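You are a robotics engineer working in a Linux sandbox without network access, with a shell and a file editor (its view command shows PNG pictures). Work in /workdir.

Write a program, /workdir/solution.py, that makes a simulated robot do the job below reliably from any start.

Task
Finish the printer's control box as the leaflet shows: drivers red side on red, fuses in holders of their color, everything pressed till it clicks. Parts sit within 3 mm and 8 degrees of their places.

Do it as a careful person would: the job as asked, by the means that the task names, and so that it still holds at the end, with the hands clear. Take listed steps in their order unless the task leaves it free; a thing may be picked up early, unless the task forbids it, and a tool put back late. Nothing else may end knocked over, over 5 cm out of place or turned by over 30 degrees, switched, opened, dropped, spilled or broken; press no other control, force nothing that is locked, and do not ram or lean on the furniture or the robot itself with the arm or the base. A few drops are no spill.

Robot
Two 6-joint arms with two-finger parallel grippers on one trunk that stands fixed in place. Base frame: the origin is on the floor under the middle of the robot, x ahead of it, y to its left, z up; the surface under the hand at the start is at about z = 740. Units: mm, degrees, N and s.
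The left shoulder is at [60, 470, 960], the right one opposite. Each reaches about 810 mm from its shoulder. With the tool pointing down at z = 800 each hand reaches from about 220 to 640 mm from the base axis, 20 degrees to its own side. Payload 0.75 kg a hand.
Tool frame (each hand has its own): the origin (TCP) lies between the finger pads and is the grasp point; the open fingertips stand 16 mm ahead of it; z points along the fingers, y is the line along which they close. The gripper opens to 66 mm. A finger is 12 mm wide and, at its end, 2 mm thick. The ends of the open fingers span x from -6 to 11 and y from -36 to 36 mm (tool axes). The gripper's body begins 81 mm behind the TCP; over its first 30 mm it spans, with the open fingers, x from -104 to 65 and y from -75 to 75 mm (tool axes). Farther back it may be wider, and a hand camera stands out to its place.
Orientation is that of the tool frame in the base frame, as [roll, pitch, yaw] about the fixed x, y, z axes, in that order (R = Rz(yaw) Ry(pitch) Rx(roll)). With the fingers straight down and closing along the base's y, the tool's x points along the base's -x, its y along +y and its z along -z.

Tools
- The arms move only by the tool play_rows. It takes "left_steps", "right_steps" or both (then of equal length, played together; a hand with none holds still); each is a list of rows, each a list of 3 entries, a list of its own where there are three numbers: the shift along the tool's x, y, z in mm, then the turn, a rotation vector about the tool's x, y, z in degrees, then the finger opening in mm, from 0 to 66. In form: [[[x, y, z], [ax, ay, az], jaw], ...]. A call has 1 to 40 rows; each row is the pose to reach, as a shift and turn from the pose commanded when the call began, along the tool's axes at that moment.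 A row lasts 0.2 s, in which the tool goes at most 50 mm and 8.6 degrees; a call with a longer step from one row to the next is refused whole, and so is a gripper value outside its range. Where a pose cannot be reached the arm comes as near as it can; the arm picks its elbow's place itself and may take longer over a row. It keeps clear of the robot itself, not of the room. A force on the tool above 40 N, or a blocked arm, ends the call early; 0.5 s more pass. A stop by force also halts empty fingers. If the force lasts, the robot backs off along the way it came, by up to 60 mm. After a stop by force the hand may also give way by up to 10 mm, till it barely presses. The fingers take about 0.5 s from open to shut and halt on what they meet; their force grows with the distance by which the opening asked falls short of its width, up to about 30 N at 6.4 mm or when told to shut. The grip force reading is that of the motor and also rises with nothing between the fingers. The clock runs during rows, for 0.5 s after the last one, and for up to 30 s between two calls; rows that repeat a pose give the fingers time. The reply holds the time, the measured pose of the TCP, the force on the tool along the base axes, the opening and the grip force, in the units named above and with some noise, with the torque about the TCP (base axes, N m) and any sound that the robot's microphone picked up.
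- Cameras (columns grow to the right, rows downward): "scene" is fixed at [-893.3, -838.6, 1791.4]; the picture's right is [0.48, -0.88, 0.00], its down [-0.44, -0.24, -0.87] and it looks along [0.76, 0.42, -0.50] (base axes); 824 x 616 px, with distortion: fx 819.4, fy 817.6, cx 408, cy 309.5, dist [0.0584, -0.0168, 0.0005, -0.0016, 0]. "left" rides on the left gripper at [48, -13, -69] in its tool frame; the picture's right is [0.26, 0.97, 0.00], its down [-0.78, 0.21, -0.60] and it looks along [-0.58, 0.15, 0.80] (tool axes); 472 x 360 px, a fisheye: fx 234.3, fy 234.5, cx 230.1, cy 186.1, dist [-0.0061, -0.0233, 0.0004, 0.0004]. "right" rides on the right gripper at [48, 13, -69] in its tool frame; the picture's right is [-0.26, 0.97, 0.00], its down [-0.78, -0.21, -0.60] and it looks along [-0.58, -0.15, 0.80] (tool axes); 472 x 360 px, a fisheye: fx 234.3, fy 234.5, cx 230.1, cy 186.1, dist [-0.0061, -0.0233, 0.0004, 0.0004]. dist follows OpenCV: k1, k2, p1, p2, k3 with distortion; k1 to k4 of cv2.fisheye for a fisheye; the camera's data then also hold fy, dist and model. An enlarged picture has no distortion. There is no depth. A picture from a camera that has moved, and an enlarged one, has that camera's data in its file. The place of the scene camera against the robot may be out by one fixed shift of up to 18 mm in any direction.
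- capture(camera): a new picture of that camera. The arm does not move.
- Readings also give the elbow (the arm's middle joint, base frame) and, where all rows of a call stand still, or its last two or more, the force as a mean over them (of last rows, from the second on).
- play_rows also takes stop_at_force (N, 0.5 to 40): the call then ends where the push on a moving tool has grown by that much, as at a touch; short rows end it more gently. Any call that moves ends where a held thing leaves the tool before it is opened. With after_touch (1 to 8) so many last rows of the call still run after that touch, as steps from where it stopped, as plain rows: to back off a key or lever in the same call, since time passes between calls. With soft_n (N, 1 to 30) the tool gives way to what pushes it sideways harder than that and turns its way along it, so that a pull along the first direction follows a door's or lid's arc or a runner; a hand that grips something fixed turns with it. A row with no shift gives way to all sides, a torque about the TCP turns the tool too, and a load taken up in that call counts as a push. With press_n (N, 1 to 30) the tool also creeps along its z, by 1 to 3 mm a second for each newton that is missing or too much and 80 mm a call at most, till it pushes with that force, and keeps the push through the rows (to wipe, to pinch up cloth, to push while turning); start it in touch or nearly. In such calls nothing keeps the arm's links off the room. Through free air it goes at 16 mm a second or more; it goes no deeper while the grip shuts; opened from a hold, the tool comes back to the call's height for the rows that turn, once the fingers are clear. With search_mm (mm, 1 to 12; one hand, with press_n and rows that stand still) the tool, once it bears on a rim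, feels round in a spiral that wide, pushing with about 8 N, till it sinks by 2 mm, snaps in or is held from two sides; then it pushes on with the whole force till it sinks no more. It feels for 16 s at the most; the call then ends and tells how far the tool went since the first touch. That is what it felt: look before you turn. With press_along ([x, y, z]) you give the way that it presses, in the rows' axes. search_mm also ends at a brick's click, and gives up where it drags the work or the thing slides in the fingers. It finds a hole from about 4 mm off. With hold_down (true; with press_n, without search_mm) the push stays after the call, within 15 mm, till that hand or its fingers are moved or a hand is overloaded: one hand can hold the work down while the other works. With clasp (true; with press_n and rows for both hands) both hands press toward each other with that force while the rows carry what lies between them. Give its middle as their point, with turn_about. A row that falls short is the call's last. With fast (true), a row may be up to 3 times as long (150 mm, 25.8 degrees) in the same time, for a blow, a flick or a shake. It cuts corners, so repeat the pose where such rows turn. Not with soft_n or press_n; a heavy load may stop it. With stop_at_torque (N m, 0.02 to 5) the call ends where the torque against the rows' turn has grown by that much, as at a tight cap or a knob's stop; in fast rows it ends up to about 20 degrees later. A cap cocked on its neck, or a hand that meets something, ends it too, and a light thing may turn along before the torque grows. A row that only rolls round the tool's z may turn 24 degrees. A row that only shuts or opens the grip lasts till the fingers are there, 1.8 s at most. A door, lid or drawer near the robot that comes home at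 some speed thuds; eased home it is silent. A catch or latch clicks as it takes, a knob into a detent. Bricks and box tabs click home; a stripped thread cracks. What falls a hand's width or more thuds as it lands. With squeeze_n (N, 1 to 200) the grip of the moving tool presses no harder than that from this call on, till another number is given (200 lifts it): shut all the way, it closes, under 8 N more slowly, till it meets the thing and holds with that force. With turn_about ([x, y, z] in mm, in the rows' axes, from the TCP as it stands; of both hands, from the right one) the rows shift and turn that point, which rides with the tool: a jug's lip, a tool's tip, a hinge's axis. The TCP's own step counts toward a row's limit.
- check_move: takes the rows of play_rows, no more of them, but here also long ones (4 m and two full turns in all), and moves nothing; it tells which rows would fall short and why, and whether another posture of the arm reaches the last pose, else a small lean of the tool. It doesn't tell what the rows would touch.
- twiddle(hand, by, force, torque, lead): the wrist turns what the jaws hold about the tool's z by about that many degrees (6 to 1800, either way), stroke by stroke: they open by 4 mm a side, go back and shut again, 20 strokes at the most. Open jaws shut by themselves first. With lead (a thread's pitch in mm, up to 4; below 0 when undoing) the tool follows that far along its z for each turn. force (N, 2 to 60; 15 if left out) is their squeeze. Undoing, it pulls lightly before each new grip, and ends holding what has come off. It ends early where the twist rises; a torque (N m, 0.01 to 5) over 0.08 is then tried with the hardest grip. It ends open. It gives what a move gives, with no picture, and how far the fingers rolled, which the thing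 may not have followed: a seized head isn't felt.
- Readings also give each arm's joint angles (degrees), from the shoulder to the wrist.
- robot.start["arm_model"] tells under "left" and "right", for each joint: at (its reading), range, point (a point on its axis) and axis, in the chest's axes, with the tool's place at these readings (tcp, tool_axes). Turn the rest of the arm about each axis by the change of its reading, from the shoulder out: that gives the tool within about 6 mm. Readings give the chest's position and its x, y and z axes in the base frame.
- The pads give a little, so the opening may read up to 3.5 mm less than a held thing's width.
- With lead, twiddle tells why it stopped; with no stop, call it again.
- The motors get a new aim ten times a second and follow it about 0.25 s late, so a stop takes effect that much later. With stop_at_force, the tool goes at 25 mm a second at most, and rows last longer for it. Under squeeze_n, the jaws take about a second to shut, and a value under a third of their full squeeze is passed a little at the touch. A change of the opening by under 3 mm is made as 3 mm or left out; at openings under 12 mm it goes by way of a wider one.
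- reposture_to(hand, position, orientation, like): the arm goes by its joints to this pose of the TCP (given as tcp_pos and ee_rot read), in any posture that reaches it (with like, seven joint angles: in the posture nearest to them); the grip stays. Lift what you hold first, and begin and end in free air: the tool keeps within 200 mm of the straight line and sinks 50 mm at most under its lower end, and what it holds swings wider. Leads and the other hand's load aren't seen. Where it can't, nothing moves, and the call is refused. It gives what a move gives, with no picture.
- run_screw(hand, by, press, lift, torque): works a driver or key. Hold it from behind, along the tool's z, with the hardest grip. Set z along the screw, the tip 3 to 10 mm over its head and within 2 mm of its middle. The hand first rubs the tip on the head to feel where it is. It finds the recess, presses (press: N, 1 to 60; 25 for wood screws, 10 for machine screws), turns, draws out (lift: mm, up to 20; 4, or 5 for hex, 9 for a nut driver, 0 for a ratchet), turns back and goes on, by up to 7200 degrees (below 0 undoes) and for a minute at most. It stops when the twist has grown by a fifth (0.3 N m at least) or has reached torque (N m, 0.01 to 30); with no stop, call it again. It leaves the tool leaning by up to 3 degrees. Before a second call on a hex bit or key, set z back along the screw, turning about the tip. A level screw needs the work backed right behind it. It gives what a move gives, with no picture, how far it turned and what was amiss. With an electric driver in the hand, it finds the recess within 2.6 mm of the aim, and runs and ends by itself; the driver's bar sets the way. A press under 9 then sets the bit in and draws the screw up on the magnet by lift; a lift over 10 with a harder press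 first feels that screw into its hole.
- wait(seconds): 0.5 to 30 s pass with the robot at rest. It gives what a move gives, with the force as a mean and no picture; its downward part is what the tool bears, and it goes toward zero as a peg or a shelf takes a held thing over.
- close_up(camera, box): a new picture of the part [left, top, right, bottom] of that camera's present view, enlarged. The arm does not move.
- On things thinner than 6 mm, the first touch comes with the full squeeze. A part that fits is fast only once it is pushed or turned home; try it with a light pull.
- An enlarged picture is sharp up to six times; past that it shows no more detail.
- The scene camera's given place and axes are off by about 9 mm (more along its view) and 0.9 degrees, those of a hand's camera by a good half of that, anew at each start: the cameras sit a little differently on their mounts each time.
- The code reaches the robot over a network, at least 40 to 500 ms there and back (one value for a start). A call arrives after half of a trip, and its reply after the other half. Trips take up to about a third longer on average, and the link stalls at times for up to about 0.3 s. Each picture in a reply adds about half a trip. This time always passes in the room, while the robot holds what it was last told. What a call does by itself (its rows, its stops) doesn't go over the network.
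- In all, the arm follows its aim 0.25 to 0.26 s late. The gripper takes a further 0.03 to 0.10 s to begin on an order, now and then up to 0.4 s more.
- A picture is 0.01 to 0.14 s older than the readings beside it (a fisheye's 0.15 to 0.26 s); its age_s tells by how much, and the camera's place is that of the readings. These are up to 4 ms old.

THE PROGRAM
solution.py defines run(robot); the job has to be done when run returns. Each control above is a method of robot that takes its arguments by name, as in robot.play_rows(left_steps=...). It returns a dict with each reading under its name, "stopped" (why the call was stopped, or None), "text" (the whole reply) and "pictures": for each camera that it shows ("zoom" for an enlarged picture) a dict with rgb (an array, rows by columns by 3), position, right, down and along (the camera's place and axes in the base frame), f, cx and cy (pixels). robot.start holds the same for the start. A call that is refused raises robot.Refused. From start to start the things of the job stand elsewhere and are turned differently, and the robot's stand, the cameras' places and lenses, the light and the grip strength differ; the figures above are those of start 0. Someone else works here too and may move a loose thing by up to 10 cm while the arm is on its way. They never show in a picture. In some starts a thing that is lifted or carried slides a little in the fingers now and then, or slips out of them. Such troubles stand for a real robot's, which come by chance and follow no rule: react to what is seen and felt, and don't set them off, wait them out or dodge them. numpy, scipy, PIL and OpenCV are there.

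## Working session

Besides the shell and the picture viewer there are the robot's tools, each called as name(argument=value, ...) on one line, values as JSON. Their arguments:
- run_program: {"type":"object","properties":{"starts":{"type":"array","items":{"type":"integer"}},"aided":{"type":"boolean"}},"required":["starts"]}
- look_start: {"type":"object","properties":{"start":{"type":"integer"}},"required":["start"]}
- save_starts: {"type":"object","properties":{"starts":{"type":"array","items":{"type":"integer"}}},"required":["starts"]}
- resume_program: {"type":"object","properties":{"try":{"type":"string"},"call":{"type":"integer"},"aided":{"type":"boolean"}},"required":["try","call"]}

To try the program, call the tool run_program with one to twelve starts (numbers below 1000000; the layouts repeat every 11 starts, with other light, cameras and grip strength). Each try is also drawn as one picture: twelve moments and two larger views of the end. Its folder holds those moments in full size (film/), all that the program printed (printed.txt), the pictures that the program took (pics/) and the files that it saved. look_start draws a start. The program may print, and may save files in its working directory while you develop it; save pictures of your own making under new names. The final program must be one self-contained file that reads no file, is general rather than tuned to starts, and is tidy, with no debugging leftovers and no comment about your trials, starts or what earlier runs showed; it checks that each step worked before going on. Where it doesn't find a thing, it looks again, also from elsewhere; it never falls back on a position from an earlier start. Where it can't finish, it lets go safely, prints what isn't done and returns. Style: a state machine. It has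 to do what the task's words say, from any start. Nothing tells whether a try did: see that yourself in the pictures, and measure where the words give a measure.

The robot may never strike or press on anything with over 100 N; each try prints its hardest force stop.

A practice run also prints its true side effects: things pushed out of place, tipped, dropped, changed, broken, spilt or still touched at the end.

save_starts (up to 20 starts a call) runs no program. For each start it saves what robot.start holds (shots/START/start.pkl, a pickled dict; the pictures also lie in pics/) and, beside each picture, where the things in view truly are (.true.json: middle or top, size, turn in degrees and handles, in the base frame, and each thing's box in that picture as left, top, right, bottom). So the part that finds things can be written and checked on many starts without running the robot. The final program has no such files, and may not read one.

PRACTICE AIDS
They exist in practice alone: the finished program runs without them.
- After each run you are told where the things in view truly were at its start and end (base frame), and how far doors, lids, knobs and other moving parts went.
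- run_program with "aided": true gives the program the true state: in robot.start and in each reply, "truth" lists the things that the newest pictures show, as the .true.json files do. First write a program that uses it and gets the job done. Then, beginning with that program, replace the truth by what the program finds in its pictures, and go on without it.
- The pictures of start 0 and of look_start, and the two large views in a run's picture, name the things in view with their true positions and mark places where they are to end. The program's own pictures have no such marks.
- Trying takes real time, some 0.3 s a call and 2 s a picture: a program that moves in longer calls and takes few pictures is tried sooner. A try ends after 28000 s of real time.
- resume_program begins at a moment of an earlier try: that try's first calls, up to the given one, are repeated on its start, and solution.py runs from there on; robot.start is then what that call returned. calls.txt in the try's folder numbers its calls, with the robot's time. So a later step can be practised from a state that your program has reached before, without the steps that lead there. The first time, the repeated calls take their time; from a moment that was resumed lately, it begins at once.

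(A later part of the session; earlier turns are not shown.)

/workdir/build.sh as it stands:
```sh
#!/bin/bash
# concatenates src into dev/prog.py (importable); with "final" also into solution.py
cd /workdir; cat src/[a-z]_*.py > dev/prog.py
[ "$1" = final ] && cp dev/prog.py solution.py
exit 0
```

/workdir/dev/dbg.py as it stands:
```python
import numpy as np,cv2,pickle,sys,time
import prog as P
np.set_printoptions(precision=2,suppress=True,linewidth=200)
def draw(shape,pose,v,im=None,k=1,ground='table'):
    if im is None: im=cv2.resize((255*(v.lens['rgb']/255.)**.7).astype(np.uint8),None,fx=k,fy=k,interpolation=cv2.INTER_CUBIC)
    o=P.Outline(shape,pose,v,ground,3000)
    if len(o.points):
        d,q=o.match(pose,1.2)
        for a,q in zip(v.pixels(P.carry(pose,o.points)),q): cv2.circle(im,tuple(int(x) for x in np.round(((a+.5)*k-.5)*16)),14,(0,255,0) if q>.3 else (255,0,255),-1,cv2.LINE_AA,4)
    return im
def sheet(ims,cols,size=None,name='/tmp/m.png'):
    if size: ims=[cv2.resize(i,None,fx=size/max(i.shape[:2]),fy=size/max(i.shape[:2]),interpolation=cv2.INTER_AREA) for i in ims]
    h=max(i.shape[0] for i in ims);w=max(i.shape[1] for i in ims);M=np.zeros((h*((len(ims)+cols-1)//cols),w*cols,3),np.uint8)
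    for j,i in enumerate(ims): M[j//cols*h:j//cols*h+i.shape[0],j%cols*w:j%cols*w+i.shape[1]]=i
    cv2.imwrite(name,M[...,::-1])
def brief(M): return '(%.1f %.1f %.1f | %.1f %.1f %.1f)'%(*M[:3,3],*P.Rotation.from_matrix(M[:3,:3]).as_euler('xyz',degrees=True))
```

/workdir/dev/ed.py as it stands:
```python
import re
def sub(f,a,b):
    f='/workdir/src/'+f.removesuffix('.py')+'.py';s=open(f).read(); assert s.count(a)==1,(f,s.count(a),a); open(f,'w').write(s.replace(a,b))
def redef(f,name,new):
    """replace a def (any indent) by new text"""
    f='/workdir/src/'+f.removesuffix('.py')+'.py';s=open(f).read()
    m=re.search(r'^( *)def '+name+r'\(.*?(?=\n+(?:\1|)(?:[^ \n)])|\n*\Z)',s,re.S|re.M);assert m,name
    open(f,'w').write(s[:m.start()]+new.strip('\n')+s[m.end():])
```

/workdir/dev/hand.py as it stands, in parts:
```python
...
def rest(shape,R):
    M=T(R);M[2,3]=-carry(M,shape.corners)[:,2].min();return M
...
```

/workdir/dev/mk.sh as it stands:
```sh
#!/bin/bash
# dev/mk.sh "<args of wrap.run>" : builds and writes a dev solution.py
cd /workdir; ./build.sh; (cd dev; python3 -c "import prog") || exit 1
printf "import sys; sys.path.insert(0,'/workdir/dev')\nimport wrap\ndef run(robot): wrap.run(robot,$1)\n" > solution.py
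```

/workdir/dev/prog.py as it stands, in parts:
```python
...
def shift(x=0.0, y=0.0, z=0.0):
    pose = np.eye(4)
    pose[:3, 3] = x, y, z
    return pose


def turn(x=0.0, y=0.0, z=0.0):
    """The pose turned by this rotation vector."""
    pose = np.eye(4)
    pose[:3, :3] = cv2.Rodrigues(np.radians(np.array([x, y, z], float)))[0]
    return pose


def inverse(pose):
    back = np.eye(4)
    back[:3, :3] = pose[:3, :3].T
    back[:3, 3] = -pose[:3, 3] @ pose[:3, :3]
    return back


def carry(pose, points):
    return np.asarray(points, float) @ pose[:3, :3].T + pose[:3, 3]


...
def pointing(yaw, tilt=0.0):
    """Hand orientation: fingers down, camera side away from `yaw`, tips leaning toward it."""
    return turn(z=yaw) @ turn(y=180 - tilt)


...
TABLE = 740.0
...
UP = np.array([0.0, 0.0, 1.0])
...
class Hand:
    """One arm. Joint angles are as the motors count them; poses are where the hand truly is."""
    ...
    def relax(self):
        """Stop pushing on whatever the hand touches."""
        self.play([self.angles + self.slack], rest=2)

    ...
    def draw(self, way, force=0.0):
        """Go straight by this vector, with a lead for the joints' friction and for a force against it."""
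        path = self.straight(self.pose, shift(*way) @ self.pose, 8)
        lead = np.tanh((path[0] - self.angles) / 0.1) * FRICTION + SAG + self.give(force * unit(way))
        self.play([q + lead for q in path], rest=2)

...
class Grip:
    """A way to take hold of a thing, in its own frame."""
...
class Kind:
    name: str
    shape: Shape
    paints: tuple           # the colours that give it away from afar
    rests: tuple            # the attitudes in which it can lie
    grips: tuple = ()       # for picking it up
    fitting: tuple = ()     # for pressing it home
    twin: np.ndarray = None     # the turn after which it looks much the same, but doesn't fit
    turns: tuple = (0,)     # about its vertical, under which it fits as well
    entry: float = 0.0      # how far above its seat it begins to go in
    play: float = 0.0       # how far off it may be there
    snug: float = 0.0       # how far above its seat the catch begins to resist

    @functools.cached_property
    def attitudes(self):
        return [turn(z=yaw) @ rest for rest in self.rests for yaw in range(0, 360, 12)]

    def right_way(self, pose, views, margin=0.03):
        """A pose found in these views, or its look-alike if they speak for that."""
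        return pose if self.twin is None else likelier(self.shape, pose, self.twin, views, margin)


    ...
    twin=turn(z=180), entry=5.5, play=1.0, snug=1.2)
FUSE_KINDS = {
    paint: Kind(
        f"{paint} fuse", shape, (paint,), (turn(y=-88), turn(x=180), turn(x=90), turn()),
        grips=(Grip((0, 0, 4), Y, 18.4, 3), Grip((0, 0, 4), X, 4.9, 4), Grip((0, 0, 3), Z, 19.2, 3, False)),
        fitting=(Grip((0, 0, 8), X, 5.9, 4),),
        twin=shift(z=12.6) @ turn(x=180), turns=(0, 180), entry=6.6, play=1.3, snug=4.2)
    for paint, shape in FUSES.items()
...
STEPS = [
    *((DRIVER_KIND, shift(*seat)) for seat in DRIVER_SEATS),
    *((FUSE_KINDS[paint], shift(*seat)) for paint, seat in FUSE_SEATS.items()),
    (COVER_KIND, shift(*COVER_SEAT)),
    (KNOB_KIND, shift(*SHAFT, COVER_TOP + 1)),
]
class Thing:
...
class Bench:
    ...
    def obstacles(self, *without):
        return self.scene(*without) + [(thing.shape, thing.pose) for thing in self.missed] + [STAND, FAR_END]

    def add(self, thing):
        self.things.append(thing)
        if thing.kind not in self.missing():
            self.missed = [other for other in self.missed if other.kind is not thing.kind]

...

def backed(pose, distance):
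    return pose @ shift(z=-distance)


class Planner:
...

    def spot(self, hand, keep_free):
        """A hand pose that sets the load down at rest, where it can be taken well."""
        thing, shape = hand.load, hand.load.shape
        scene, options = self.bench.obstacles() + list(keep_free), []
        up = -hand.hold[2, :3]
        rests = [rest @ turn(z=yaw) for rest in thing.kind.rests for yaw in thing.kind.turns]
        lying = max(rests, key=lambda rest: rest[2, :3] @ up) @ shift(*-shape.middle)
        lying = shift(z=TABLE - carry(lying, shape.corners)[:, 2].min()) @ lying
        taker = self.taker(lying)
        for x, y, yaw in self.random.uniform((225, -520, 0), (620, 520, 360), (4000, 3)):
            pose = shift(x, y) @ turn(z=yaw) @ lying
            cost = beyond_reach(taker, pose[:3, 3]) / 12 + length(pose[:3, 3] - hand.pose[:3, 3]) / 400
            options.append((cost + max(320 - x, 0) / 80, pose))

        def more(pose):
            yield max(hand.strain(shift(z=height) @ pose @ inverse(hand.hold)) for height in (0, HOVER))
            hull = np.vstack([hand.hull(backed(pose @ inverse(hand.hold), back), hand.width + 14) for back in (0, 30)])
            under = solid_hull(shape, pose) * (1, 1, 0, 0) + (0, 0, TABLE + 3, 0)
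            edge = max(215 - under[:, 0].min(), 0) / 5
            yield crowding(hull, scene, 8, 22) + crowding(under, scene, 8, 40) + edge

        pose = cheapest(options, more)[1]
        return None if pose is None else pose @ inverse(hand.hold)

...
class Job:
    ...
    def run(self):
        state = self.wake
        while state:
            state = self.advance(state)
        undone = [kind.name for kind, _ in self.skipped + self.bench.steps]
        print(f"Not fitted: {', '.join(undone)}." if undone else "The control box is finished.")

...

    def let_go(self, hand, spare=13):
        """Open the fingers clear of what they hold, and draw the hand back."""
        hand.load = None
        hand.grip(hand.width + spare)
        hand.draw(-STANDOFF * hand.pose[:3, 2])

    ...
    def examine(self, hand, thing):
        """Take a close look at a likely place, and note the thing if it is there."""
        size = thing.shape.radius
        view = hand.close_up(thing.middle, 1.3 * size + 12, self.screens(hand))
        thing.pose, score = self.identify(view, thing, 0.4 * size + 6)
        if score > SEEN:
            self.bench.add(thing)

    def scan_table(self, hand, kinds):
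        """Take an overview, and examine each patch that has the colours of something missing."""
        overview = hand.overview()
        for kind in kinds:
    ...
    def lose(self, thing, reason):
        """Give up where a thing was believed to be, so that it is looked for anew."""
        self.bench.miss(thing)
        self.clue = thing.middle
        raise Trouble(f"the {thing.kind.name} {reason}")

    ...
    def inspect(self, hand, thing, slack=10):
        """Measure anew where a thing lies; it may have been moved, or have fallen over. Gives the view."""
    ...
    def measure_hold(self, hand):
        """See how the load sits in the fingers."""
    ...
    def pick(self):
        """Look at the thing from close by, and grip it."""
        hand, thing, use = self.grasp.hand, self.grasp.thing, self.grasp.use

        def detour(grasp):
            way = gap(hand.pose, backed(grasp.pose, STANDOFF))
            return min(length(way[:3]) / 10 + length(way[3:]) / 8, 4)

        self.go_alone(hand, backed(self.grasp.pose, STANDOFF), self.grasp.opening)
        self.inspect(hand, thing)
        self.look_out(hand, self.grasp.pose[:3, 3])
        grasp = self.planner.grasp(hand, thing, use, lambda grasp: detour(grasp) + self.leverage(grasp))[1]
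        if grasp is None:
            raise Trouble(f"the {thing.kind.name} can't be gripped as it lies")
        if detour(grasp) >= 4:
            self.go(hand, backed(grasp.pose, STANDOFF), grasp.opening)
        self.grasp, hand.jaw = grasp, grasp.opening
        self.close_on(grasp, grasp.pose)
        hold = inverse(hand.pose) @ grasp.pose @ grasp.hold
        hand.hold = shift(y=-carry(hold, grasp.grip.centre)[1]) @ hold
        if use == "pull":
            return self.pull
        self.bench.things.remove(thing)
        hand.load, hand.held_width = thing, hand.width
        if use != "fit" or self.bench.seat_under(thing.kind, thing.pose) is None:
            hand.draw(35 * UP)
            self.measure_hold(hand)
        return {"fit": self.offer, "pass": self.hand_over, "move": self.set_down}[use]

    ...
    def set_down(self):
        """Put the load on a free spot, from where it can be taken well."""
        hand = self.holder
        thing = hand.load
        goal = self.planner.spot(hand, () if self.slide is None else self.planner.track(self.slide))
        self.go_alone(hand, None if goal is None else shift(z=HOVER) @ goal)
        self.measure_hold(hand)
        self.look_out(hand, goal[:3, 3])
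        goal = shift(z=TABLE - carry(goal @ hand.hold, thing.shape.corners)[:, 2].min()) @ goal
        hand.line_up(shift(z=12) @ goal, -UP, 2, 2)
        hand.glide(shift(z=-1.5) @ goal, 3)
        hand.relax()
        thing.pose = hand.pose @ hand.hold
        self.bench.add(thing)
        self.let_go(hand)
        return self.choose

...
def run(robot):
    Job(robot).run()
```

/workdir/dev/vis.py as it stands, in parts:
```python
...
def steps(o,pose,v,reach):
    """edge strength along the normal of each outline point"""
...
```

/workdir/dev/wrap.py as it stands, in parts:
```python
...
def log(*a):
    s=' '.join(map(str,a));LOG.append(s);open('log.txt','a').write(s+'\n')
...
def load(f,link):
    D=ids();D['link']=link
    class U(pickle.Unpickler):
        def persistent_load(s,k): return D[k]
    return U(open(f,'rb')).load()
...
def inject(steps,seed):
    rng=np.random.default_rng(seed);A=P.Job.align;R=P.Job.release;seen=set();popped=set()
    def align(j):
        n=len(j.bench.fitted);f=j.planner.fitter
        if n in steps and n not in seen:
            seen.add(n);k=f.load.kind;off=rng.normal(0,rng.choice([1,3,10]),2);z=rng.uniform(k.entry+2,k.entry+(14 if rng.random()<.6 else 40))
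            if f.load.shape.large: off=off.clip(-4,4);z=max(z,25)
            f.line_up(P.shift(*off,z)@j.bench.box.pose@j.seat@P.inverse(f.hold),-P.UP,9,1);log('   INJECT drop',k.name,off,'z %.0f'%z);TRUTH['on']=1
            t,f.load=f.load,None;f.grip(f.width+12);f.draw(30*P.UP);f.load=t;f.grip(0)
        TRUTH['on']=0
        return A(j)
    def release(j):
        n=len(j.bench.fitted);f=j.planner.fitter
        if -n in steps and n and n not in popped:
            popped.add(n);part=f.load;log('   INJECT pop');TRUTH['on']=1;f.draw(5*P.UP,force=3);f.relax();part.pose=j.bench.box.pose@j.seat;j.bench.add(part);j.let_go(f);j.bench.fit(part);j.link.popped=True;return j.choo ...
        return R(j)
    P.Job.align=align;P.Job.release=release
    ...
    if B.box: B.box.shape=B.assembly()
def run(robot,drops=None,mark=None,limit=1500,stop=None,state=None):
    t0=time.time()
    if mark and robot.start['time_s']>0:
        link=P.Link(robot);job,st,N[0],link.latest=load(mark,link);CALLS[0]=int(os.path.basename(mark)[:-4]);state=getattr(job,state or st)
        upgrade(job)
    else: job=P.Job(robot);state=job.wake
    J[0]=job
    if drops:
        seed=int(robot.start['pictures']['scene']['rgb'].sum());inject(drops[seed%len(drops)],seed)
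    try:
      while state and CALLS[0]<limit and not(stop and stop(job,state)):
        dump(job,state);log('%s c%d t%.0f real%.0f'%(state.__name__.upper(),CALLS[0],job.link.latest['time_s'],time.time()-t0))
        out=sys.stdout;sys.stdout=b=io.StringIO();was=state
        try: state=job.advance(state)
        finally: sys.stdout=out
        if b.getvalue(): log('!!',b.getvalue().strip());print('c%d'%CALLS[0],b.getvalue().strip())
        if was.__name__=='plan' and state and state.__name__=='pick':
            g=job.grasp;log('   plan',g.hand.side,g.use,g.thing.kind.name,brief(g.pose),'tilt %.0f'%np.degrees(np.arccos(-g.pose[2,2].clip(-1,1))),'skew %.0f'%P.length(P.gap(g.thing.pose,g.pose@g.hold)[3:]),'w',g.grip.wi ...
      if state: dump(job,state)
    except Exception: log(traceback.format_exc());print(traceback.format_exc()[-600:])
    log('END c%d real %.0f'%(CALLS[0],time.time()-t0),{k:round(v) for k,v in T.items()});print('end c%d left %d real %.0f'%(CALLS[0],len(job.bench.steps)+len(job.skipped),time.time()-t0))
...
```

View /tmp/m.png

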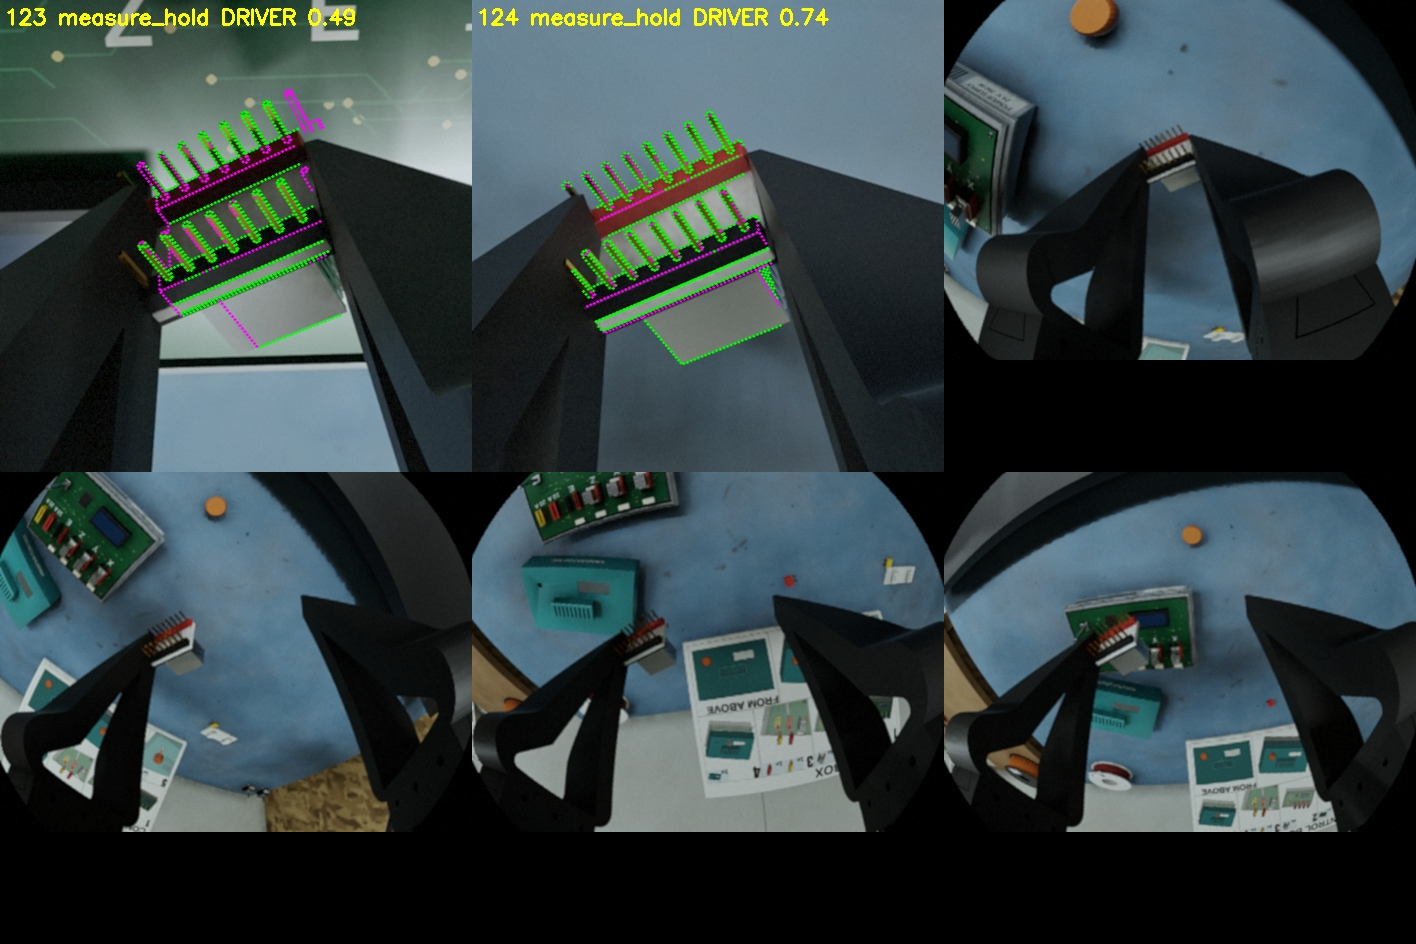

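```bash
cd /workdir/dev && python3 - <<'E'
from ed import *
e='e_bench'
sub(e,'''    fitting: tuple = ()     # for pressing it home
''','''    fitting: tuple = ()     # for pressing it home
    placings: tuple = ()    # the attitudes in which to set it down, if these are not its rests
''')
sub(e,'''FUSE_KINDS = {
''','''FUSE_RESTS = (turn(y=-88), turn(x=180), turn())
ON_END = turn(x=90)     # a fuse that stands so can't be handed over, and is set down leaning, to come to lie flat
FUSE_KINDS = {
''')
sub(e,"(paint,), (turn(y=-88), turn(x=180), turn(x=90), turn()),","(paint,), (*FUSE_RESTS, ON_END),")
sub(e,'''        fitting=(Grip((0, 0, 8), X, 5.9, 4),),
''','''        fitting=(Grip((0, 0, 8), X, 5.9, 4),), placings=(*FUSE_RESTS, turn(y=30) @ ON_END, turn(y=-30) @ ON_END),
''')
f='f_plan'
sub(f,'''    def spot(self, hand, keep_free):
        """A hand pose that sets the load down at rest, where it can be taken well."""
        thing, shape = hand.load, hand.load.shape
        scene, options = self.bench.obstacles() + list(keep_free), []
        up = -hand.hold[2, :3]
        rests = [rest @ turn(z=yaw) for rest in thing.kind.rests for yaw in thing.kind.turns]
        lying = max(rests, key=lambda rest: rest[2, :3] @ up) @ shift(*-shape.middle)
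        lying = shift(z=TABLE - carry(lying, shape.corners)[:, 2].min()) @ lying
        taker = self.taker(lying)
''','''    def placing(self, hand):
        """The load's pose on the table in which the hand stands most upright, and clear of the table."""
        kind, shape, options = hand.load.kind, hand.load.shape, []
        for attitude, yaw in itertools.product(kind.placings or kind.rests, kind.turns):
            lying = on_table(shape, attitude @ turn(z=yaw) @ shift(*-shape.middle))
            pose = lying @ inverse(hand.hold)
            hull = hand.hull(pose, hand.width + 14)
            room = (hull[:, 2] - hull[:, 3])[hull[:, 3] > 3].min() - TABLE
            options.append((pose[2, 2] + max(1 - room / 8, 0), lying))
        return min(options, key=lambda option: option[0])[1]

    def spot(self, hand, keep_free):
        """A hand pose that sets the load down where it can be taken well."""
        shape, lying = hand.load.shape, self.placing(hand)
        scene, options = self.bench.obstacles() + list(keep_free), []
        taker = self.taker(lying)
''')
sub(f,'''def backed(pose, distance):''','''def on_table(shape, pose):
    """The pose raised or lowered till the shape just touches the table."""
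    return shift(z=TABLE - carry(pose, shape.corners)[:, 2].min()) @ pose


def backed(pose, distance):''')
g='g_job'
sub(g,"goal = shift(z=TABLE - carry(goal @ hand.hold, thing.shape.corners)[:, 2].min()) @ goal","goal = on_table(thing.shape, goal @ hand.hold) @ inverse(hand.hold)")
sub(g,'''        self.bench.add(thing)
        self.let_go(hand)
        return self.choose
''','''        self.bench.add(thing)
        self.let_go(hand)
        self.inspect(hand, thing, 15)
        return self.choose
''')
sub(g,'''            hand.draw(35 * UP)
            self.measure_hold(hand)
''','''            self.lift(hand)
''')
sub(g,'''    def let_go(self, hand, spare=13):''','''    def lift(self, hand):
        """Raise what was just gripped. If it stays down, the fingers have caught something fixed."""
        thing, height = hand.load, hand.pose[2, 3]
        hand.draw(35 * UP)
        if hand.pose[2, 3] < height + 10:
            hand.relax()
            self.let_go(hand, 8)
            self.bench.add(thing)
            self.lose(thing, "does not come up")
        self.measure_hold(hand)

    def let_go(self, hand, spare=13):''')
s=open('wrap.py').read()
s=s.replace("A=P.Job.align;R=P.Job.release;seen=set()","A=P.Job.align;R=P.Job.release;seen=[]").replace("if n in steps and n not in seen:\n            seen.add(n)","if steps.count(n)>seen.count(n):\n            seen.append(n)")
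s=s.replace("def run(robot,drops=None,","def run(robot,only=None,drops=None,").replace("    J[0]=job\n","    J[0]=job\n    if only and not mark: job.bench.steps=[P.STEPS[i] for i in only]\n")
s+='''
_li=P.Job.lift
def lift(j,h):
    z=h.pose[2,3]
    try: _li(j,h)
    finally: log('   lift %.1f'%(h.pose[2,3]-z))
P.Job.lift=lift
'''
open('wrap.py','w').write(s)
E
cd .. && dev/mk.sh "limit=800,only=[4,5],drops=[[0,0,0,1,1,1]]" && awk 'length>120' dev/prog.py; cd dev && OMP_NUM_THREADS=1 python3 - <<'E'
import prog as P, numpy as np
class H:
    outward=1;width=5
    hull=P.Hand.hull
h=H();k=P.FUSE_KINDS['red'];h.load=P.Thing(k,P.shift(),k.shape)
pl=P.Planner.__new__(P.Planner)
for tilt in (-48,-32,-16,0,16,32,48):
    hand=P.turn(z=-90)@P.pointing(0,tilt)@P.shift(z=4);h.hold=P.inverse(hand)@P.ON_END@P.shift(z=-4)
    L=pl.placing(h);print(tilt,np.round(L[2,:3],2),np.round((L@P.inverse(h.hold))[2],2))
E
```

```text
-48 [0. 0. 1.] [-6.7000e-01 -0.0000e+00 -7.4000e-01  7.4763e+02]
-32 [0. 0. 1.] [-8.5000e-01 -0.0000e+00 -5.3000e-01  7.4848e+02]
-16 [-0.5   0.87  0.  ] [ 2.4000e-01 -5.0000e-01 -8.3000e-01  7.4642e+02]
0 [-0.5   0.87  0.  ] [-0.0000e+00 -5.0000e-01 -8.7000e-01  7.4628e+02]
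16 [-0.5   0.87  0.  ] [-2.4000e-01 -5.0000e-01 -8.3000e-01  7.4642e+02]
32 [-0.5   0.87  0.  ] [-4.6000e-01 -5.0000e-01 -7.3000e-01  7.4681e+02]
48 [ 0.  0. -1.] [ 6.7000e-01  0.0000e+00 -7.4000e-01  7.4568e+02]
```

run_program(starts=[90,91,92,93,94,95,96,97,98,99,100], aided=true)

```text
start 90: the program ran to its end; ended at 826 s after 309 calls; force stops 0; side effects: none; picture: runs/044_start90/film.png
truly, at the start (base frame, mm): control box middle [547.0, 0.0, 784.0], turned -90.0 degrees; stepper driver middle [581.0, -128.0, 747.0], turned 20.0 degrees; stepper driver middle [310.0, 141.0, 747.0], turned -142.0 degrees; stepper driver middle [361.0, 56.0, 747.0], turned -167.0 degrees; red fuse middle [613.0, 271.0, 743.0], turned -52.0 degrees; yellow fuse middle [478.0, 201.0, 743.0], turned 172.0 degrees; box cover middle [546.0, -393.0, 768.0], turned -96.0 degrees; menu knob middle [345.0, 0.0, 749.0], turned 99.0 degrees; fuse rack middle [647.0, 205.0, 746.0], turned -90.0 degrees
truly, at the end (base frame, mm): control box middle [427.0, -30.0, 784.0], turned -103.0 degrees; stepper driver middle [581.0, -128.0, 747.0], turned 20.0 degrees; stepper driver middle [310.0, 141.0, 747.0], turned -142.0 degrees; stepper driver middle [361.0, 56.0, 747.0], turned -167.0 degrees; red fuse middle [403.0, -57.0, 789.0], turned -103.0 degrees; yellow fuse middle [433.0, -102.0, 798.0], turned -101.0 degrees; box cover middle [546.0, -393.0, 768.0], turned -96.0 degrees; menu knob middle [345.0, 0.0, 749.0], turned 99.0 degrees
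c94 align: the right hand has lost the red fuse
c130 align: the right hand has lost the red fuse
c135 plan: the red fuse can't be got at
c139 plan: the red fuse can't be got at
c143 plan: the red fuse can't be got at
c147 plan: the red fuse can't be got at
c151 plan: the red fuse can't be got at
c155 plan: the red fuse can't be got at
c159 plan: the red fuse can't be got at
c163 plan: the red fuse can't be got at
c198 align: the right hand has lost the yellow fuse
end c309 left 1 real 1679

start 91: the program ran to its end; ended at 1118 s after 404 calls; force stops 0; side effects: none; picture: runs/044_start91/film.png
truly, at the start (base frame, mm): control box middle [531.0, -99.0, 784.0], turned 75.0 degrees; stepper driver middle [401.0, 172.0, 747.0], turned -53.0 degrees; stepper driver middle [379.0, -76.0, 747.0], turned -139.0 degrees; stepper driver middle [336.0, 53.0, 747.0], turned 111.0 degrees; stepper driver middle [417.0, 50.0, 747.0], turned 153.0 degrees; red fuse middle [580.0, -232.0, 743.0], turned 111.0 degrees; yellow fuse middle [421.0, 105.0, 743.0], turned 110.0 degrees; box cover middle [530.0, -371.0, 768.0], turned -25.0 degrees; menu knob middle [371.0, -156.0, 749.0], turned 95.0 degrees
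truly, at the end (base frame, mm): control box middle [381.0, -184.0, 784.0], turned 95.0 degrees; stepper driver middle [401.0, 172.0, 747.0], turned -53.0 degrees; stepper driver middle [318.0, -91.0, 747.0], turned 170.0 degrees; stepper driver middle [336.0, 53.0, 747.0], turned 111.0 degrees; stepper driver middle [414.0, 49.0, 747.0], turned 146.0 degrees; yellow fuse middle [352.0, -117.0, 798.0], turned 95.0 degrees; box cover middle [528.0, -376.0, 768.0], turned -23.0 degrees; menu knob middle [352.0, -298.0, 749.0], turned 118.0 degrees
c47 pick: the box is not where it was
c119 align: the right hand has lost the red fuse
c126 pick: the red fuse is not where it was
c142 pick: the right hand closed to 0.0 mm, not 18.4 mm
c146 pick: the red fuse is not where it was
c200 align: the right hand has lost the red fuse
c227 hand_over: the right hand closed to 0.0 mm, not 5.9 mm
c236 hand_over: the right hand stopped: stopped in row 10 (left hand): the held thing left the tool; the commanded pose is now the measured one
c252 pick: the left hand closed to 0.0 mm, not 18.4 mm
c256 pick: the red fuse is not where it was
c287 align: the right hand has lost the yellow fuse
c360 offer: the box is not where it was
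end c404 left 1 real 2018

start 92: the program ran to its end; ended at 866 s after 277 calls; force stops 0; side effects: none; picture: runs/044_start92/film.png
truly, at the start (base frame, mm): control box middle [555.0, -6.0, 784.0], turned -7.0 degrees; stepper driver middle [585.0, 391.0, 747.0], turned 8.0 degrees; stepper driver middle [470.0, 272.0, 747.0], turned 56.0 degrees; stepper driver middle [392.0, 126.0, 747.0], turned -59.0 degrees; stepper driver middle [453.0, 121.0, 747.0], turned 126.0 degrees; red fuse middle [492.0, 318.0, 743.0], turned -119.0 degrees; yellow fuse middle [581.0, 220.0, 743.0], turned 45.0 degrees; box cover middle [553.0, -211.0, 768.0], turned -102.0 degrees; menu knob middle [408.0, -91.0, 749.0], turned 123.0 degrees; fuse rack middle [647.0, 255.0, 746.0], turned -90.0 degrees
truly, at the end (base frame, mm): control box middle [391.0, -151.0, 784.0], turned -6.0 degrees; stepper driver middle [585.0, 391.0, 747.0], turned 8.0 degrees; stepper driver middle [470.0, 272.0, 747.0], turned 56.0 degrees; stepper driver middle [390.0, 129.0, 747.0], turned -57.0 degrees; stepper driver middle [453.0, 121.0, 747.0], turned 126.0 degrees; red fuse middle [437.0, -167.0, 789.0], turned 21.0 degrees; yellow fuse middle [449.0, -167.0, 792.0], turned 21.0 degrees; box cover middle [437.0, -313.0, 768.0], turned -95.0 degrees; menu knob middle [293.0, -112.0, 749.0], turned 5.0 degrees
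c93 align: the right hand has lost the red fuse
c98 plan: the red fuse can't be got at
c102 plan: the red fuse can't be got at
c106 plan: the red fuse can't be got at
c110 plan: the red fuse can't be got at
c114 plan: the red fuse can't be got at
c118 plan: the red fuse can't be got at
c122 plan: the red fuse can't be got at
c126 plan: the red fuse can't be got at
c130 plan: the red fuse can't be got at
c164 align: the right hand has lost the yellow fuse
c223 align: the right hand has lost the yellow fuse
c228 plan: the yellow fuse can't be got at
c232 plan: the yellow fuse can't be got at
c236 plan: the yellow fuse can't be got at
c240 plan: the yellow fuse can't be got at
c244 plan: the yellow fuse can't be got at
c248 plan: the yellow fuse can't be got at
c263 pick: the left hand closed to 0.0 mm, not 18.4 mm
c274 pick: the right hand closed to 0.0 mm, not 18.4 mm
end c277 left 2 real 1733

start 93: the program ran to its end; ended at 815 s after 328 calls; force stops 0; side effects: none; picture: runs/044_start93/film.png
truly, at the start (base frame, mm): control box middle [477.0, 75.0, 784.0], turned -99.0 degrees; stepper driver middle [628.0, 420.0, 747.0], turned 148.0 degrees; stepper driver middle [587.0, 378.0, 747.0], turned 83.0 degrees; stepper driver middle [388.0, 380.0, 747.0], turned -20.0 degrees; stepper driver middle [612.0, 127.0, 747.0], turned 103.0 degrees; red fuse middle [631.0, 56.0, 743.0], turned 109.0 degrees; yellow fuse middle [616.0, 258.0, 743.0], turned -94.0 degrees; box cover middle [525.0, -168.0, 768.0], turned -77.0 degrees; menu knob middle [280.0, -39.0, 749.0], turned -115.0 degrees; fuse rack middle [647.0, 305.0, 746.0], turned -90.0 degrees
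truly, at the end (base frame, mm): control box middle [396.0, 152.0, 784.0], turned -99.0 degrees; stepper driver middle [628.0, 420.0, 747.0], turned 148.0 degrees; stepper driver middle [587.0, 378.0, 747.0], turned 83.0 degrees; stepper driver middle [388.0, 380.0, 747.0], turned -20.0 degrees; stepper driver middle [612.0, 127.0, 747.0], turned 103.0 degrees; red fuse middle [368.0, 113.0, 789.0], turned -117.0 degrees; yellow fuse middle [637.0, 12.0, 743.0], turned -42.0 degrees; box cover middle [535.0, -191.0, 768.0], turned -76.0 degrees; menu knob middle [280.0, -39.0, 749.0], turned -115.0 degrees; fuse rack middle [647.0, 305.0, 746.0], turned -90.0 degrees
c114 align: the left hand has lost the red fuse
c192 align: the left hand has lost the red fuse
c197 plan: the red fuse can't be got at
c201 plan: the red fuse can't be got at
c205 plan: the red fuse can't be got at
c209 plan: the red fuse can't be got at
c213 plan: the red fuse can't be got at
c217 plan: the red fuse can't be got at
c221 plan: the red fuse can't be got at
c225 plan: the red fuse can't be got at
c279 align: the left hand has lost the yellow fuse
c293 plan: the yellow fuse can't be got at
c298 plan: the yellow fuse can't be got at
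c302 plan: the yellow fuse can't be got at
c306 plan: the yellow fuse can't be got at
c310 plan: the yellow fuse can't be got at
c314 plan: the yellow fuse can't be got at
c318 plan: the yellow fuse can't be got at
c322 plan: the yellow fuse can't be got at
c326 plan: the yellow fuse can't be got at
end c328 left 2 real 1634

start 94: the program ran to its end; ended at 1594 s after 688 calls; force stops 0; side effects: none; picture: runs/044_start94/film.png
truly, at the start (base frame, mm): control box middle [391.0, -71.0, 784.0], turned -35.0 degrees; stepper driver middle [512.0, 93.0, 747.0], turned 105.0 degrees; stepper driver middle [464.0, 201.0, 747.0], turned 63.0 degrees; stepper driver middle [551.0, 108.0, 747.0], turned -177.0 degrees; stepper driver middle [554.0, 177.0, 747.0], turned -151.0 degrees; red fuse middle [562.0, 30.0, 743.0], turned -40.0 degrees; yellow fuse middle [465.0, 77.0, 743.0], turned -103.0 degrees; box cover middle [647.0, -108.0, 768.0], turned 99.0 degrees; menu knob middle [448.0, -246.0, 749.0], turned 59.0 degrees
truly, at the end (base frame, mm): control box middle [385.0, -79.0, 784.0], turned -40.0 degrees; stepper driver middle [484.0, 132.0, 751.0], turned 145.0 degrees; stepper driver middle [464.0, 201.0, 747.0], turned 63.0 degrees; stepper driver middle [551.0, 108.0, 747.0], turned -177.0 degrees; stepper driver middle [554.0, 177.0, 747.0], turned -151.0 degrees; red fuse middle [435.0, -93.0, 798.0], turned 139.0 degrees; yellow fuse middle [267.0, 42.0, 750.0], turned 78.0 degrees; box cover middle [647.0, -108.0, 768.0], turned 99.0 degrees; menu knob middle [448.0, -246.0, 749.0], turned 59.0 degrees; fuse rack middle [647.0, 205.0, 746.0], turned -90.0 degrees
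c91 align: the right hand has lost the red fuse
c147 align: the right hand has lost the red fuse
c200 align: the right hand has lost the red fuse
c301 align: the right hand has lost the yellow fuse
c372 align: the right hand has lost the yellow fuse
c437 Not found: yellow fuse.
c675 hand_over: the yellow fuse can't be handed over as it is held
c677 hand_over: the yellow fuse can't be handed over as it is held
~~^^
  File "/workdir/dev/prog.py", line 1881, in set_down
    self.inspect(hand, thing, 15)
    ~~~~~~~~~~~~^^^^^^^^^^^^^^^^^
  File "/workdir/dev/prog.py", line 1629, in inspect
    as_expected = length(gap(known, pose)) < 6 if shape.large else self.bench.seat_under(kind, pose) is not None
                                                                   ~~~~~~~~~~~~~~~~~~~~~^^^^^^^^^^^^
  File "/workdir/dev/prog.py", line 1025, in seat_under
    for yaw in kind.turns if kind is self.steps[0][0] else ():
                                     ~~~~~~~~~~^^^
IndexError: list index out of range

end c688 left 1 real 2676

start 95: the program ran to its end; ended at 1479 s after 694 calls; force stops 0; side effects: none; picture: runs/044_start95/film.png
truly, at the start (base frame, mm): control box middle [596.0, 125.0, 784.0], turned 160.0 degrees; stepper driver middle [524.0, -8.0, 747.0], turned -109.0 degrees; stepper driver middle [401.0, 171.0, 747.0], turned -122.0 degrees; stepper driver middle [524.0, 338.0, 747.0], turned 165.0 degrees; stepper driver middle [627.0, 328.0, 747.0], turned -164.0 degrees; red fuse middle [670.0, 422.0, 743.0], turned 114.0 degrees; yellow fuse middle [564.0, 290.0, 743.0], turned -96.0 degrees; box cover middle [599.0, -141.0, 768.0], turned 4.0 degrees; menu knob middle [472.0, -72.0, 749.0], turned 0.0 degrees
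truly, at the end (base frame, mm): control box middle [315.0, 84.0, 784.0], turned -128.0 degrees; stepper driver middle [524.0, -8.0, 747.0], turned -109.0 degrees; stepper driver middle [401.0, 171.0, 747.0], turned -121.0 degrees; stepper driver middle [524.0, 338.0, 747.0], turned 165.0 degrees; stepper driver middle [627.0, 328.0, 747.0], turned -164.0 degrees; red fuse middle [749.0, 398.0, 743.0], turned 112.0 degrees; yellow fuse middle [402.0, -60.0, 750.0], turned 22.0 degrees; box cover middle [599.0, -141.0, 768.0], turned 4.0 degrees; menu knob middle [472.0, -72.0, 749.0], turned 0.0 degrees
c70 pick: the red fuse is not where it was
c136 Not found: red fuse.
c202 Not found: red fuse.
c268 Not found: red fuse.
c334 Not found: red fuse.
c400 Not found: red fuse.
c452 align: the left hand has lost the yellow fuse
c488 pick: the right hand closed to 0.0 mm, not 18.4 mm
c492 pick: the yellow fuse is not where it was
c531 align: the left hand has lost the yellow fuse
c589 align: the left hand has lost the yellow fuse
c604 pick: the yellow fuse is not where it was
c618 pick: the yellow fuse is not where it was
c643 set_down: the box has come in the way
c680 hand_over: the yellow fuse can't be handed over as it is held
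c682 hand_over: the yellow fuse can't be handed over as it is held
~~^^
  File "/workdir/dev/prog.py", line 1881, in set_down
    self.inspect(hand, thing, 15)
    ~~~~~~~~~~~~^^^^^^^^^^^^^^^^^
  File "/workdir/dev/prog.py", line 1629, in inspect
    as_expected = length(gap(known, pose)) < 6 if shape.large else self.bench.seat_under(kind, pose) is not None
                                                                   ~~~~~~~~~~~~~~~~~~~~~^^^^^^^^^^^^
  File "/workdir/dev/prog.py", line 1025, in seat_under
    for yaw in kind.turns if kind is self.steps[0][0] else ():
                                     ~~~~~~~~~~^^^
IndexError: list index out of range

end c694 left 2 real 2591

start 96: the program ran to its end; ended at 1471 s after 596 calls; force stops 2, the hardest at 41 N; side effects: none; picture: runs/044_start96/film.png
truly, at the start (base frame, mm): control box middle [538.0, 22.0, 784.0], turned 7.0 degrees; stepper driver middle [444.0, 215.0, 747.0], turned 54.0 degrees; stepper driver middle [531.0, 205.0, 747.0], turned 87.0 degrees; stepper driver middle [344.0, 87.0, 747.0], turned -130.0 degrees; stepper driver middle [544.0, 155.0, 747.0], turned -30.0 degrees; red fuse middle [637.0, 197.0, 743.0], turned -52.0 degrees; yellow fuse middle [493.0, 140.0, 743.0], turned 21.0 degrees; box cover middle [510.0, -222.0, 768.0], turned -103.0 degrees; menu knob middle [326.0, -43.0, 749.0], turned -67.0 degrees
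truly, at the end (base frame, mm): control box middle [385.0, -148.0, 784.0], turned 4.0 degrees; stepper driver middle [444.0, 215.0, 747.0], turned 54.0 degrees; stepper driver middle [531.0, 205.0, 747.0], turned 87.0 degrees; stepper driver middle [344.0, 87.0, 747.0], turned -130.0 degrees; stepper driver middle [544.0, 155.0, 747.0], turned -30.0 degrees; red fuse middle [430.0, -123.0, 798.0], turned 2.0 degrees; yellow fuse middle [452.0, -121.0, 798.0], turned -176.0 degrees; box cover middle [554.0, -277.0, 768.0], turned -106.0 degrees; menu knob middle [325.0, -43.0, 749.0], turned -70.0 degrees; fuse rack middle [647.0, 305.0, 746.0], turned -90.0 degrees
c113 align: the right hand has lost the red fuse
c120 pick: the red fuse is not where it was
c140 align: the right hand has lost the red fuse
c195 align: the right hand has lost the red fuse
c294 align: the right hand has lost the yellow fuse
c350 align: the right hand has lost the yellow fuse
c417 Not found: yellow fuse.
c435 set_down: the right hand stopped: stopped in row 8 (right hand): the force on the tool passed its limit at 40 N (the readings are from after the stop); the commanded pose is now the measured one
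c442 set_down: the right hand stopped: stopped in row 4 (right hand): the force on the tool passed its limit at 41 N (the readings are from after the stop); the commanded pose is now the measured one
c448 set_down: the box has come in the way
c515 align: the right hand has lost the yellow fuse
end c596 left 0 real 2541

start 97: the program ran to its end; ended at 1609 s after 618 calls; force stops 4, the hardest at 47 N; side effects: none; picture: runs/044_start97/film.png
truly, at the start (base frame, mm): control box middle [568.0, -65.0, 784.0], turned -53.0 degrees; stepper driver middle [554.0, 107.0, 747.0], turned -141.0 degrees; stepper driver middle [312.0, 98.0, 747.0], turned -93.0 degrees; stepper driver middle [538.0, 211.0, 747.0], turned 18.0 degrees; stepper driver middle [615.0, 234.0, 747.0], turned -65.0 degrees; red fuse middle [426.0, 42.0, 743.0], turned 123.0 degrees; yellow fuse middle [479.0, 143.0, 743.0], turned -136.0 degrees; box cover middle [581.0, -317.0, 768.0], turned -106.0 degrees; menu knob middle [403.0, -240.0, 749.0], turned 122.0 degrees
truly, at the end (base frame, mm): control box middle [443.0, -172.0, 784.0], turned -60.0 degrees; stepper driver middle [365.0, 105.0, 747.0], turned -92.0 degrees; stepper driver middle [538.0, 211.0, 747.0], turned 18.0 degrees; stepper driver middle [615.0, 234.0, 747.0], turned -65.0 degrees; red fuse middle [485.0, -201.0, 798.0], turned 117.0 degrees; yellow fuse middle [496.0, -220.0, 798.0], turned 121.0 degrees; box cover middle [601.0, -313.0, 768.0], turned -106.0 degrees; menu knob middle [402.0, -241.0, 749.0], turned 122.0 degrees
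c94 align: the right hand has lost the red fuse
c112 pick: the red fuse does not come up
c165 align: the right hand has lost the red fuse
c219 align: the right hand has lost the red fuse
c343 align: the right hand has lost the yellow fuse
c364 set_down: the right hand stopped: stopped in row 2 (right hand): the force on the tool passed its limit at 44 N (the readings are from after the stop); the commanded pose is now the measured one
c371 set_down: the right hand stopped: stopped in row 9 (right hand): the force on the tool passed its limit at 43 N (the readings are from after the stop); the commanded pose is now the measured one
c378 set_down: the right hand stopped: stopped in row 9 (right hand): the force on the tool passed its limit at 47 N (the readings are from after the stop); the commanded pose is now the measured one
c385 set_down: the right hand stopped: stopped in row 9 (right hand): the force on the tool passed its limit at 43 N (the readings are from after the stop); the commanded pose is now the measured one
c451 align: the right hand has lost the yellow fuse
c506 align: the right hand has lost the yellow fuse
c545 hand_over: the fitter can't make out the yellow fuse
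c554 hand_over: the fitter can't make out the yellow fuse
end c618 left 0 real 2827

start 98: the program ran to its end; ended at 979 s after 358 calls; force stops 0; side effects: none; picture: runs/044_start98/film.png
truly, at the start (base frame, mm): control box middle [631.0, -68.0, 784.0], turned 17.0 degrees; stepper driver middle [329.0, -42.0, 747.0], turned -98.0 degrees; stepper driver middle [325.0, -94.0, 747.0], turned -15.0 degrees; stepper driver middle [483.0, 88.0, 747.0], turned 104.0 degrees; stepper driver middle [533.0, 132.0, 747.0], turned 84.0 degrees; red fuse middle [510.0, 172.0, 743.0], turned -149.0 degrees; yellow fuse middle [419.0, 162.0, 743.0], turned -81.0 degrees; box cover middle [540.0, -425.0, 768.0], turned -154.0 degrees; menu knob middle [496.0, -257.0, 749.0], turned -147.0 degrees; fuse rack middle [647.0, 105.0, 746.0], turned -90.0 degrees
truly, at the end (base frame, mm): control box middle [285.0, -73.0, 784.0], turned -81.0 degrees; stepper driver middle [358.0, -22.0, 747.0], turned 180.0 degrees; stepper driver middle [353.0, 86.0, 747.0], turned -138.0 degrees; stepper driver middle [483.0, 88.0, 747.0], turned 104.0 degrees; stepper driver middle [533.0, 132.0, 747.0], turned 84.0 degrees; red fuse middle [408.0, -1.0, 750.0], turned 20.0 degrees; yellow fuse middle [317.0, -138.0, 798.0], turned -80.0 degrees; box cover middle [540.0, -425.0, 768.0], turned -154.0 degrees; menu knob middle [496.0, -277.0, 749.0], turned -127.0 degrees
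c91 align: the right hand has lost the red fuse
c148 align: the right hand has lost the red fuse
c159 pick: the red fuse is not where it was
c167 pick: the red fuse is not where it was
c177 pick: the red fuse is not where it was
c187 pick: the red fuse is not where it was
c208 pick: the red fuse is not where it was
c216 pick: the red fuse is not where it was
c224 pick: the red fuse is not where it was
c232 pick: the red fuse is not where it was
c263 align: the right hand has lost the yellow fuse
c279 set_down: the box has come in the way
end c358 left 1 real 1929

start 99: the program ran to its end; ended at 1098 s after 438 calls; force stops 7, the hardest at 43 N; side effects: none; picture: runs/044_start99/film.png
truly, at the start (base frame, mm): control box middle [620.0, -101.0, 784.0], turned 90.0 degrees; stepper driver middle [300.0, 68.0, 747.0], turned -118.0 degrees; stepper driver middle [480.0, 91.0, 747.0], turned 145.0 degrees; stepper driver middle [496.0, -108.0, 747.0], turned 156.0 degrees; stepper driver middle [422.0, -118.0, 747.0], turned -45.0 degrees; red fuse middle [593.0, 171.0, 743.0], turned -141.0 degrees; yellow fuse middle [495.0, 133.0, 743.0], turned -180.0 degrees; box cover middle [550.0, -367.0, 768.0], turned 28.0 degrees; menu knob middle [428.0, -229.0, 749.0], turned -43.0 degrees; fuse rack middle [647.0, 105.0, 746.0], turned -90.0 degrees
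truly, at the end (base frame, mm): control box middle [444.0, -272.0, 784.0], turned 121.0 degrees; stepper driver middle [300.0, 68.0, 747.0], turned -118.0 degrees; stepper driver middle [480.0, 91.0, 747.0], turned 145.0 degrees; stepper driver middle [389.0, -145.0, 747.0], turned 80.0 degrees; stepper driver middle [395.0, -114.0, 747.0], turned -101.0 degrees; red fuse middle [407.0, -494.0, 743.0], turned 73.0 degrees; yellow fuse middle [389.0, -224.0, 798.0], turned 122.0 degrees; box cover middle [636.0, -424.0, 768.0], turned 27.0 degrees; menu knob middle [329.0, -278.0, 749.0], turned -68.0 degrees
c91 align: the right hand has lost the red fuse
c109 pick: the red fuse does not come up
c128 set_down: the right hand stopped: stopped in row 7 (right hand): the force on the tool passed its limit at 41 N (the readings are from after the stop); the commanded pose is now the measured one
c136 set_down: the right hand stopped: stopped in row 7 (right hand): the force on the tool passed its limit at 42 N (the readings are from after the stop); the commanded pose is now the measured one
c143 set_down: the right hand stopped: stopped in row 8 (right hand): the force on the tool passed its limit at 40 N (the readings are from after the stop); the commanded pose is now the measured one
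c150 set_down: the right hand stopped: stopped in row 5 (right hand): the force on the tool passed its limit at 40 N (the readings are from after the stop); the commanded pose is now the measured one
c157 set_down: the right hand stopped: stopped in row 5 (right hand): the force on the tool passed its limit at 40 N (the readings are from after the stop); the commanded pose is now the measured one
c164 set_down: the right hand stopped: stopped in row 4 (right hand): the force on the tool passed its limit at 43 N (the readings are from after the stop); the commanded pose is now the measured one
c171 set_down: the right hand stopped: stopped in row 8 (right hand): the force on the tool passed its limit at 43 N (the readings are from after the stop); the commanded pose is now the measured one
c185 set_down: the red fuse is not where it was
c223 pick: the left hand closed to 0.0 mm, not 18.4 mm
c252 offer: the box is not where it was
c302 align: the right hand has lost the yellow fuse
c359 align: the right hand has lost the yellow fuse
end c438 left 1 real 2135

start 100: the program ran to its end; ended at 1521 s after 517 calls; force stops 1, the hardest at 40 N; side effects: none; picture: runs/044_start100/film.png
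truly, at the start (base frame, mm): control box middle [394.0, -30.0, 784.0], turned 90.0 degrees; stepper driver middle [464.0, 196.0, 747.0], turned -76.0 degrees; stepper driver middle [472.0, 132.0, 747.0], turned 112.0 degrees; stepper driver middle [674.0, 122.0, 747.0], turned 80.0 degrees; stepper driver middle [533.0, -23.0, 747.0], turned -67.0 degrees; red fuse middle [533.0, -72.0, 743.0], turned -3.0 degrees; yellow fuse middle [295.0, 82.0, 743.0], turned -165.0 degrees; box cover middle [557.0, -236.0, 768.0], turned -174.0 degrees; menu knob middle [536.0, 97.0, 749.0], turned 33.0 degrees
truly, at the end (base frame, mm): control box middle [394.0, -28.0, 784.0], turned 89.0 degrees; stepper driver middle [472.0, 132.0, 747.0], turned 112.0 degrees; stepper driver middle [674.0, 122.0, 747.0], turned 80.0 degrees; stepper driver middle [533.0, -23.0, 747.0], turned -67.0 degrees; red fuse middle [372.0, 20.0, 798.0], turned 87.0 degrees; yellow fuse middle [397.0, 24.0, 789.0], turned 94.0 degrees; box cover middle [551.0, -252.0, 768.0], turned -173.0 degrees; menu knob middle [536.0, 97.0, 749.0], turned 33.0 degrees
c72 align: the left hand has lost the red fuse
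c97 align: the left hand has lost the red fuse
c178 align: the left hand has lost the red fuse
c262 pick: the yellow fuse is not where it was
c339 align: the left hand has lost the yellow fuse
c399 align: the left hand has lost the yellow fuse
c415 pick: the left hand stopped: stopped in row 1 (left hand): the force on the tool passed its limit at 40 N (the readings are from after the stop); the commanded pose is now the measured one
c447 pick: the left hand closed to 0.0 mm, not 18.4 mm
c502 align: the left hand has lost the yellow fuse
c507 plan: the yellow fuse can't be got at
c511 plan: the yellow fuse can't be got at
c515 plan: the yellow fuse can't be got at
end c517 left 1 real 2436
```

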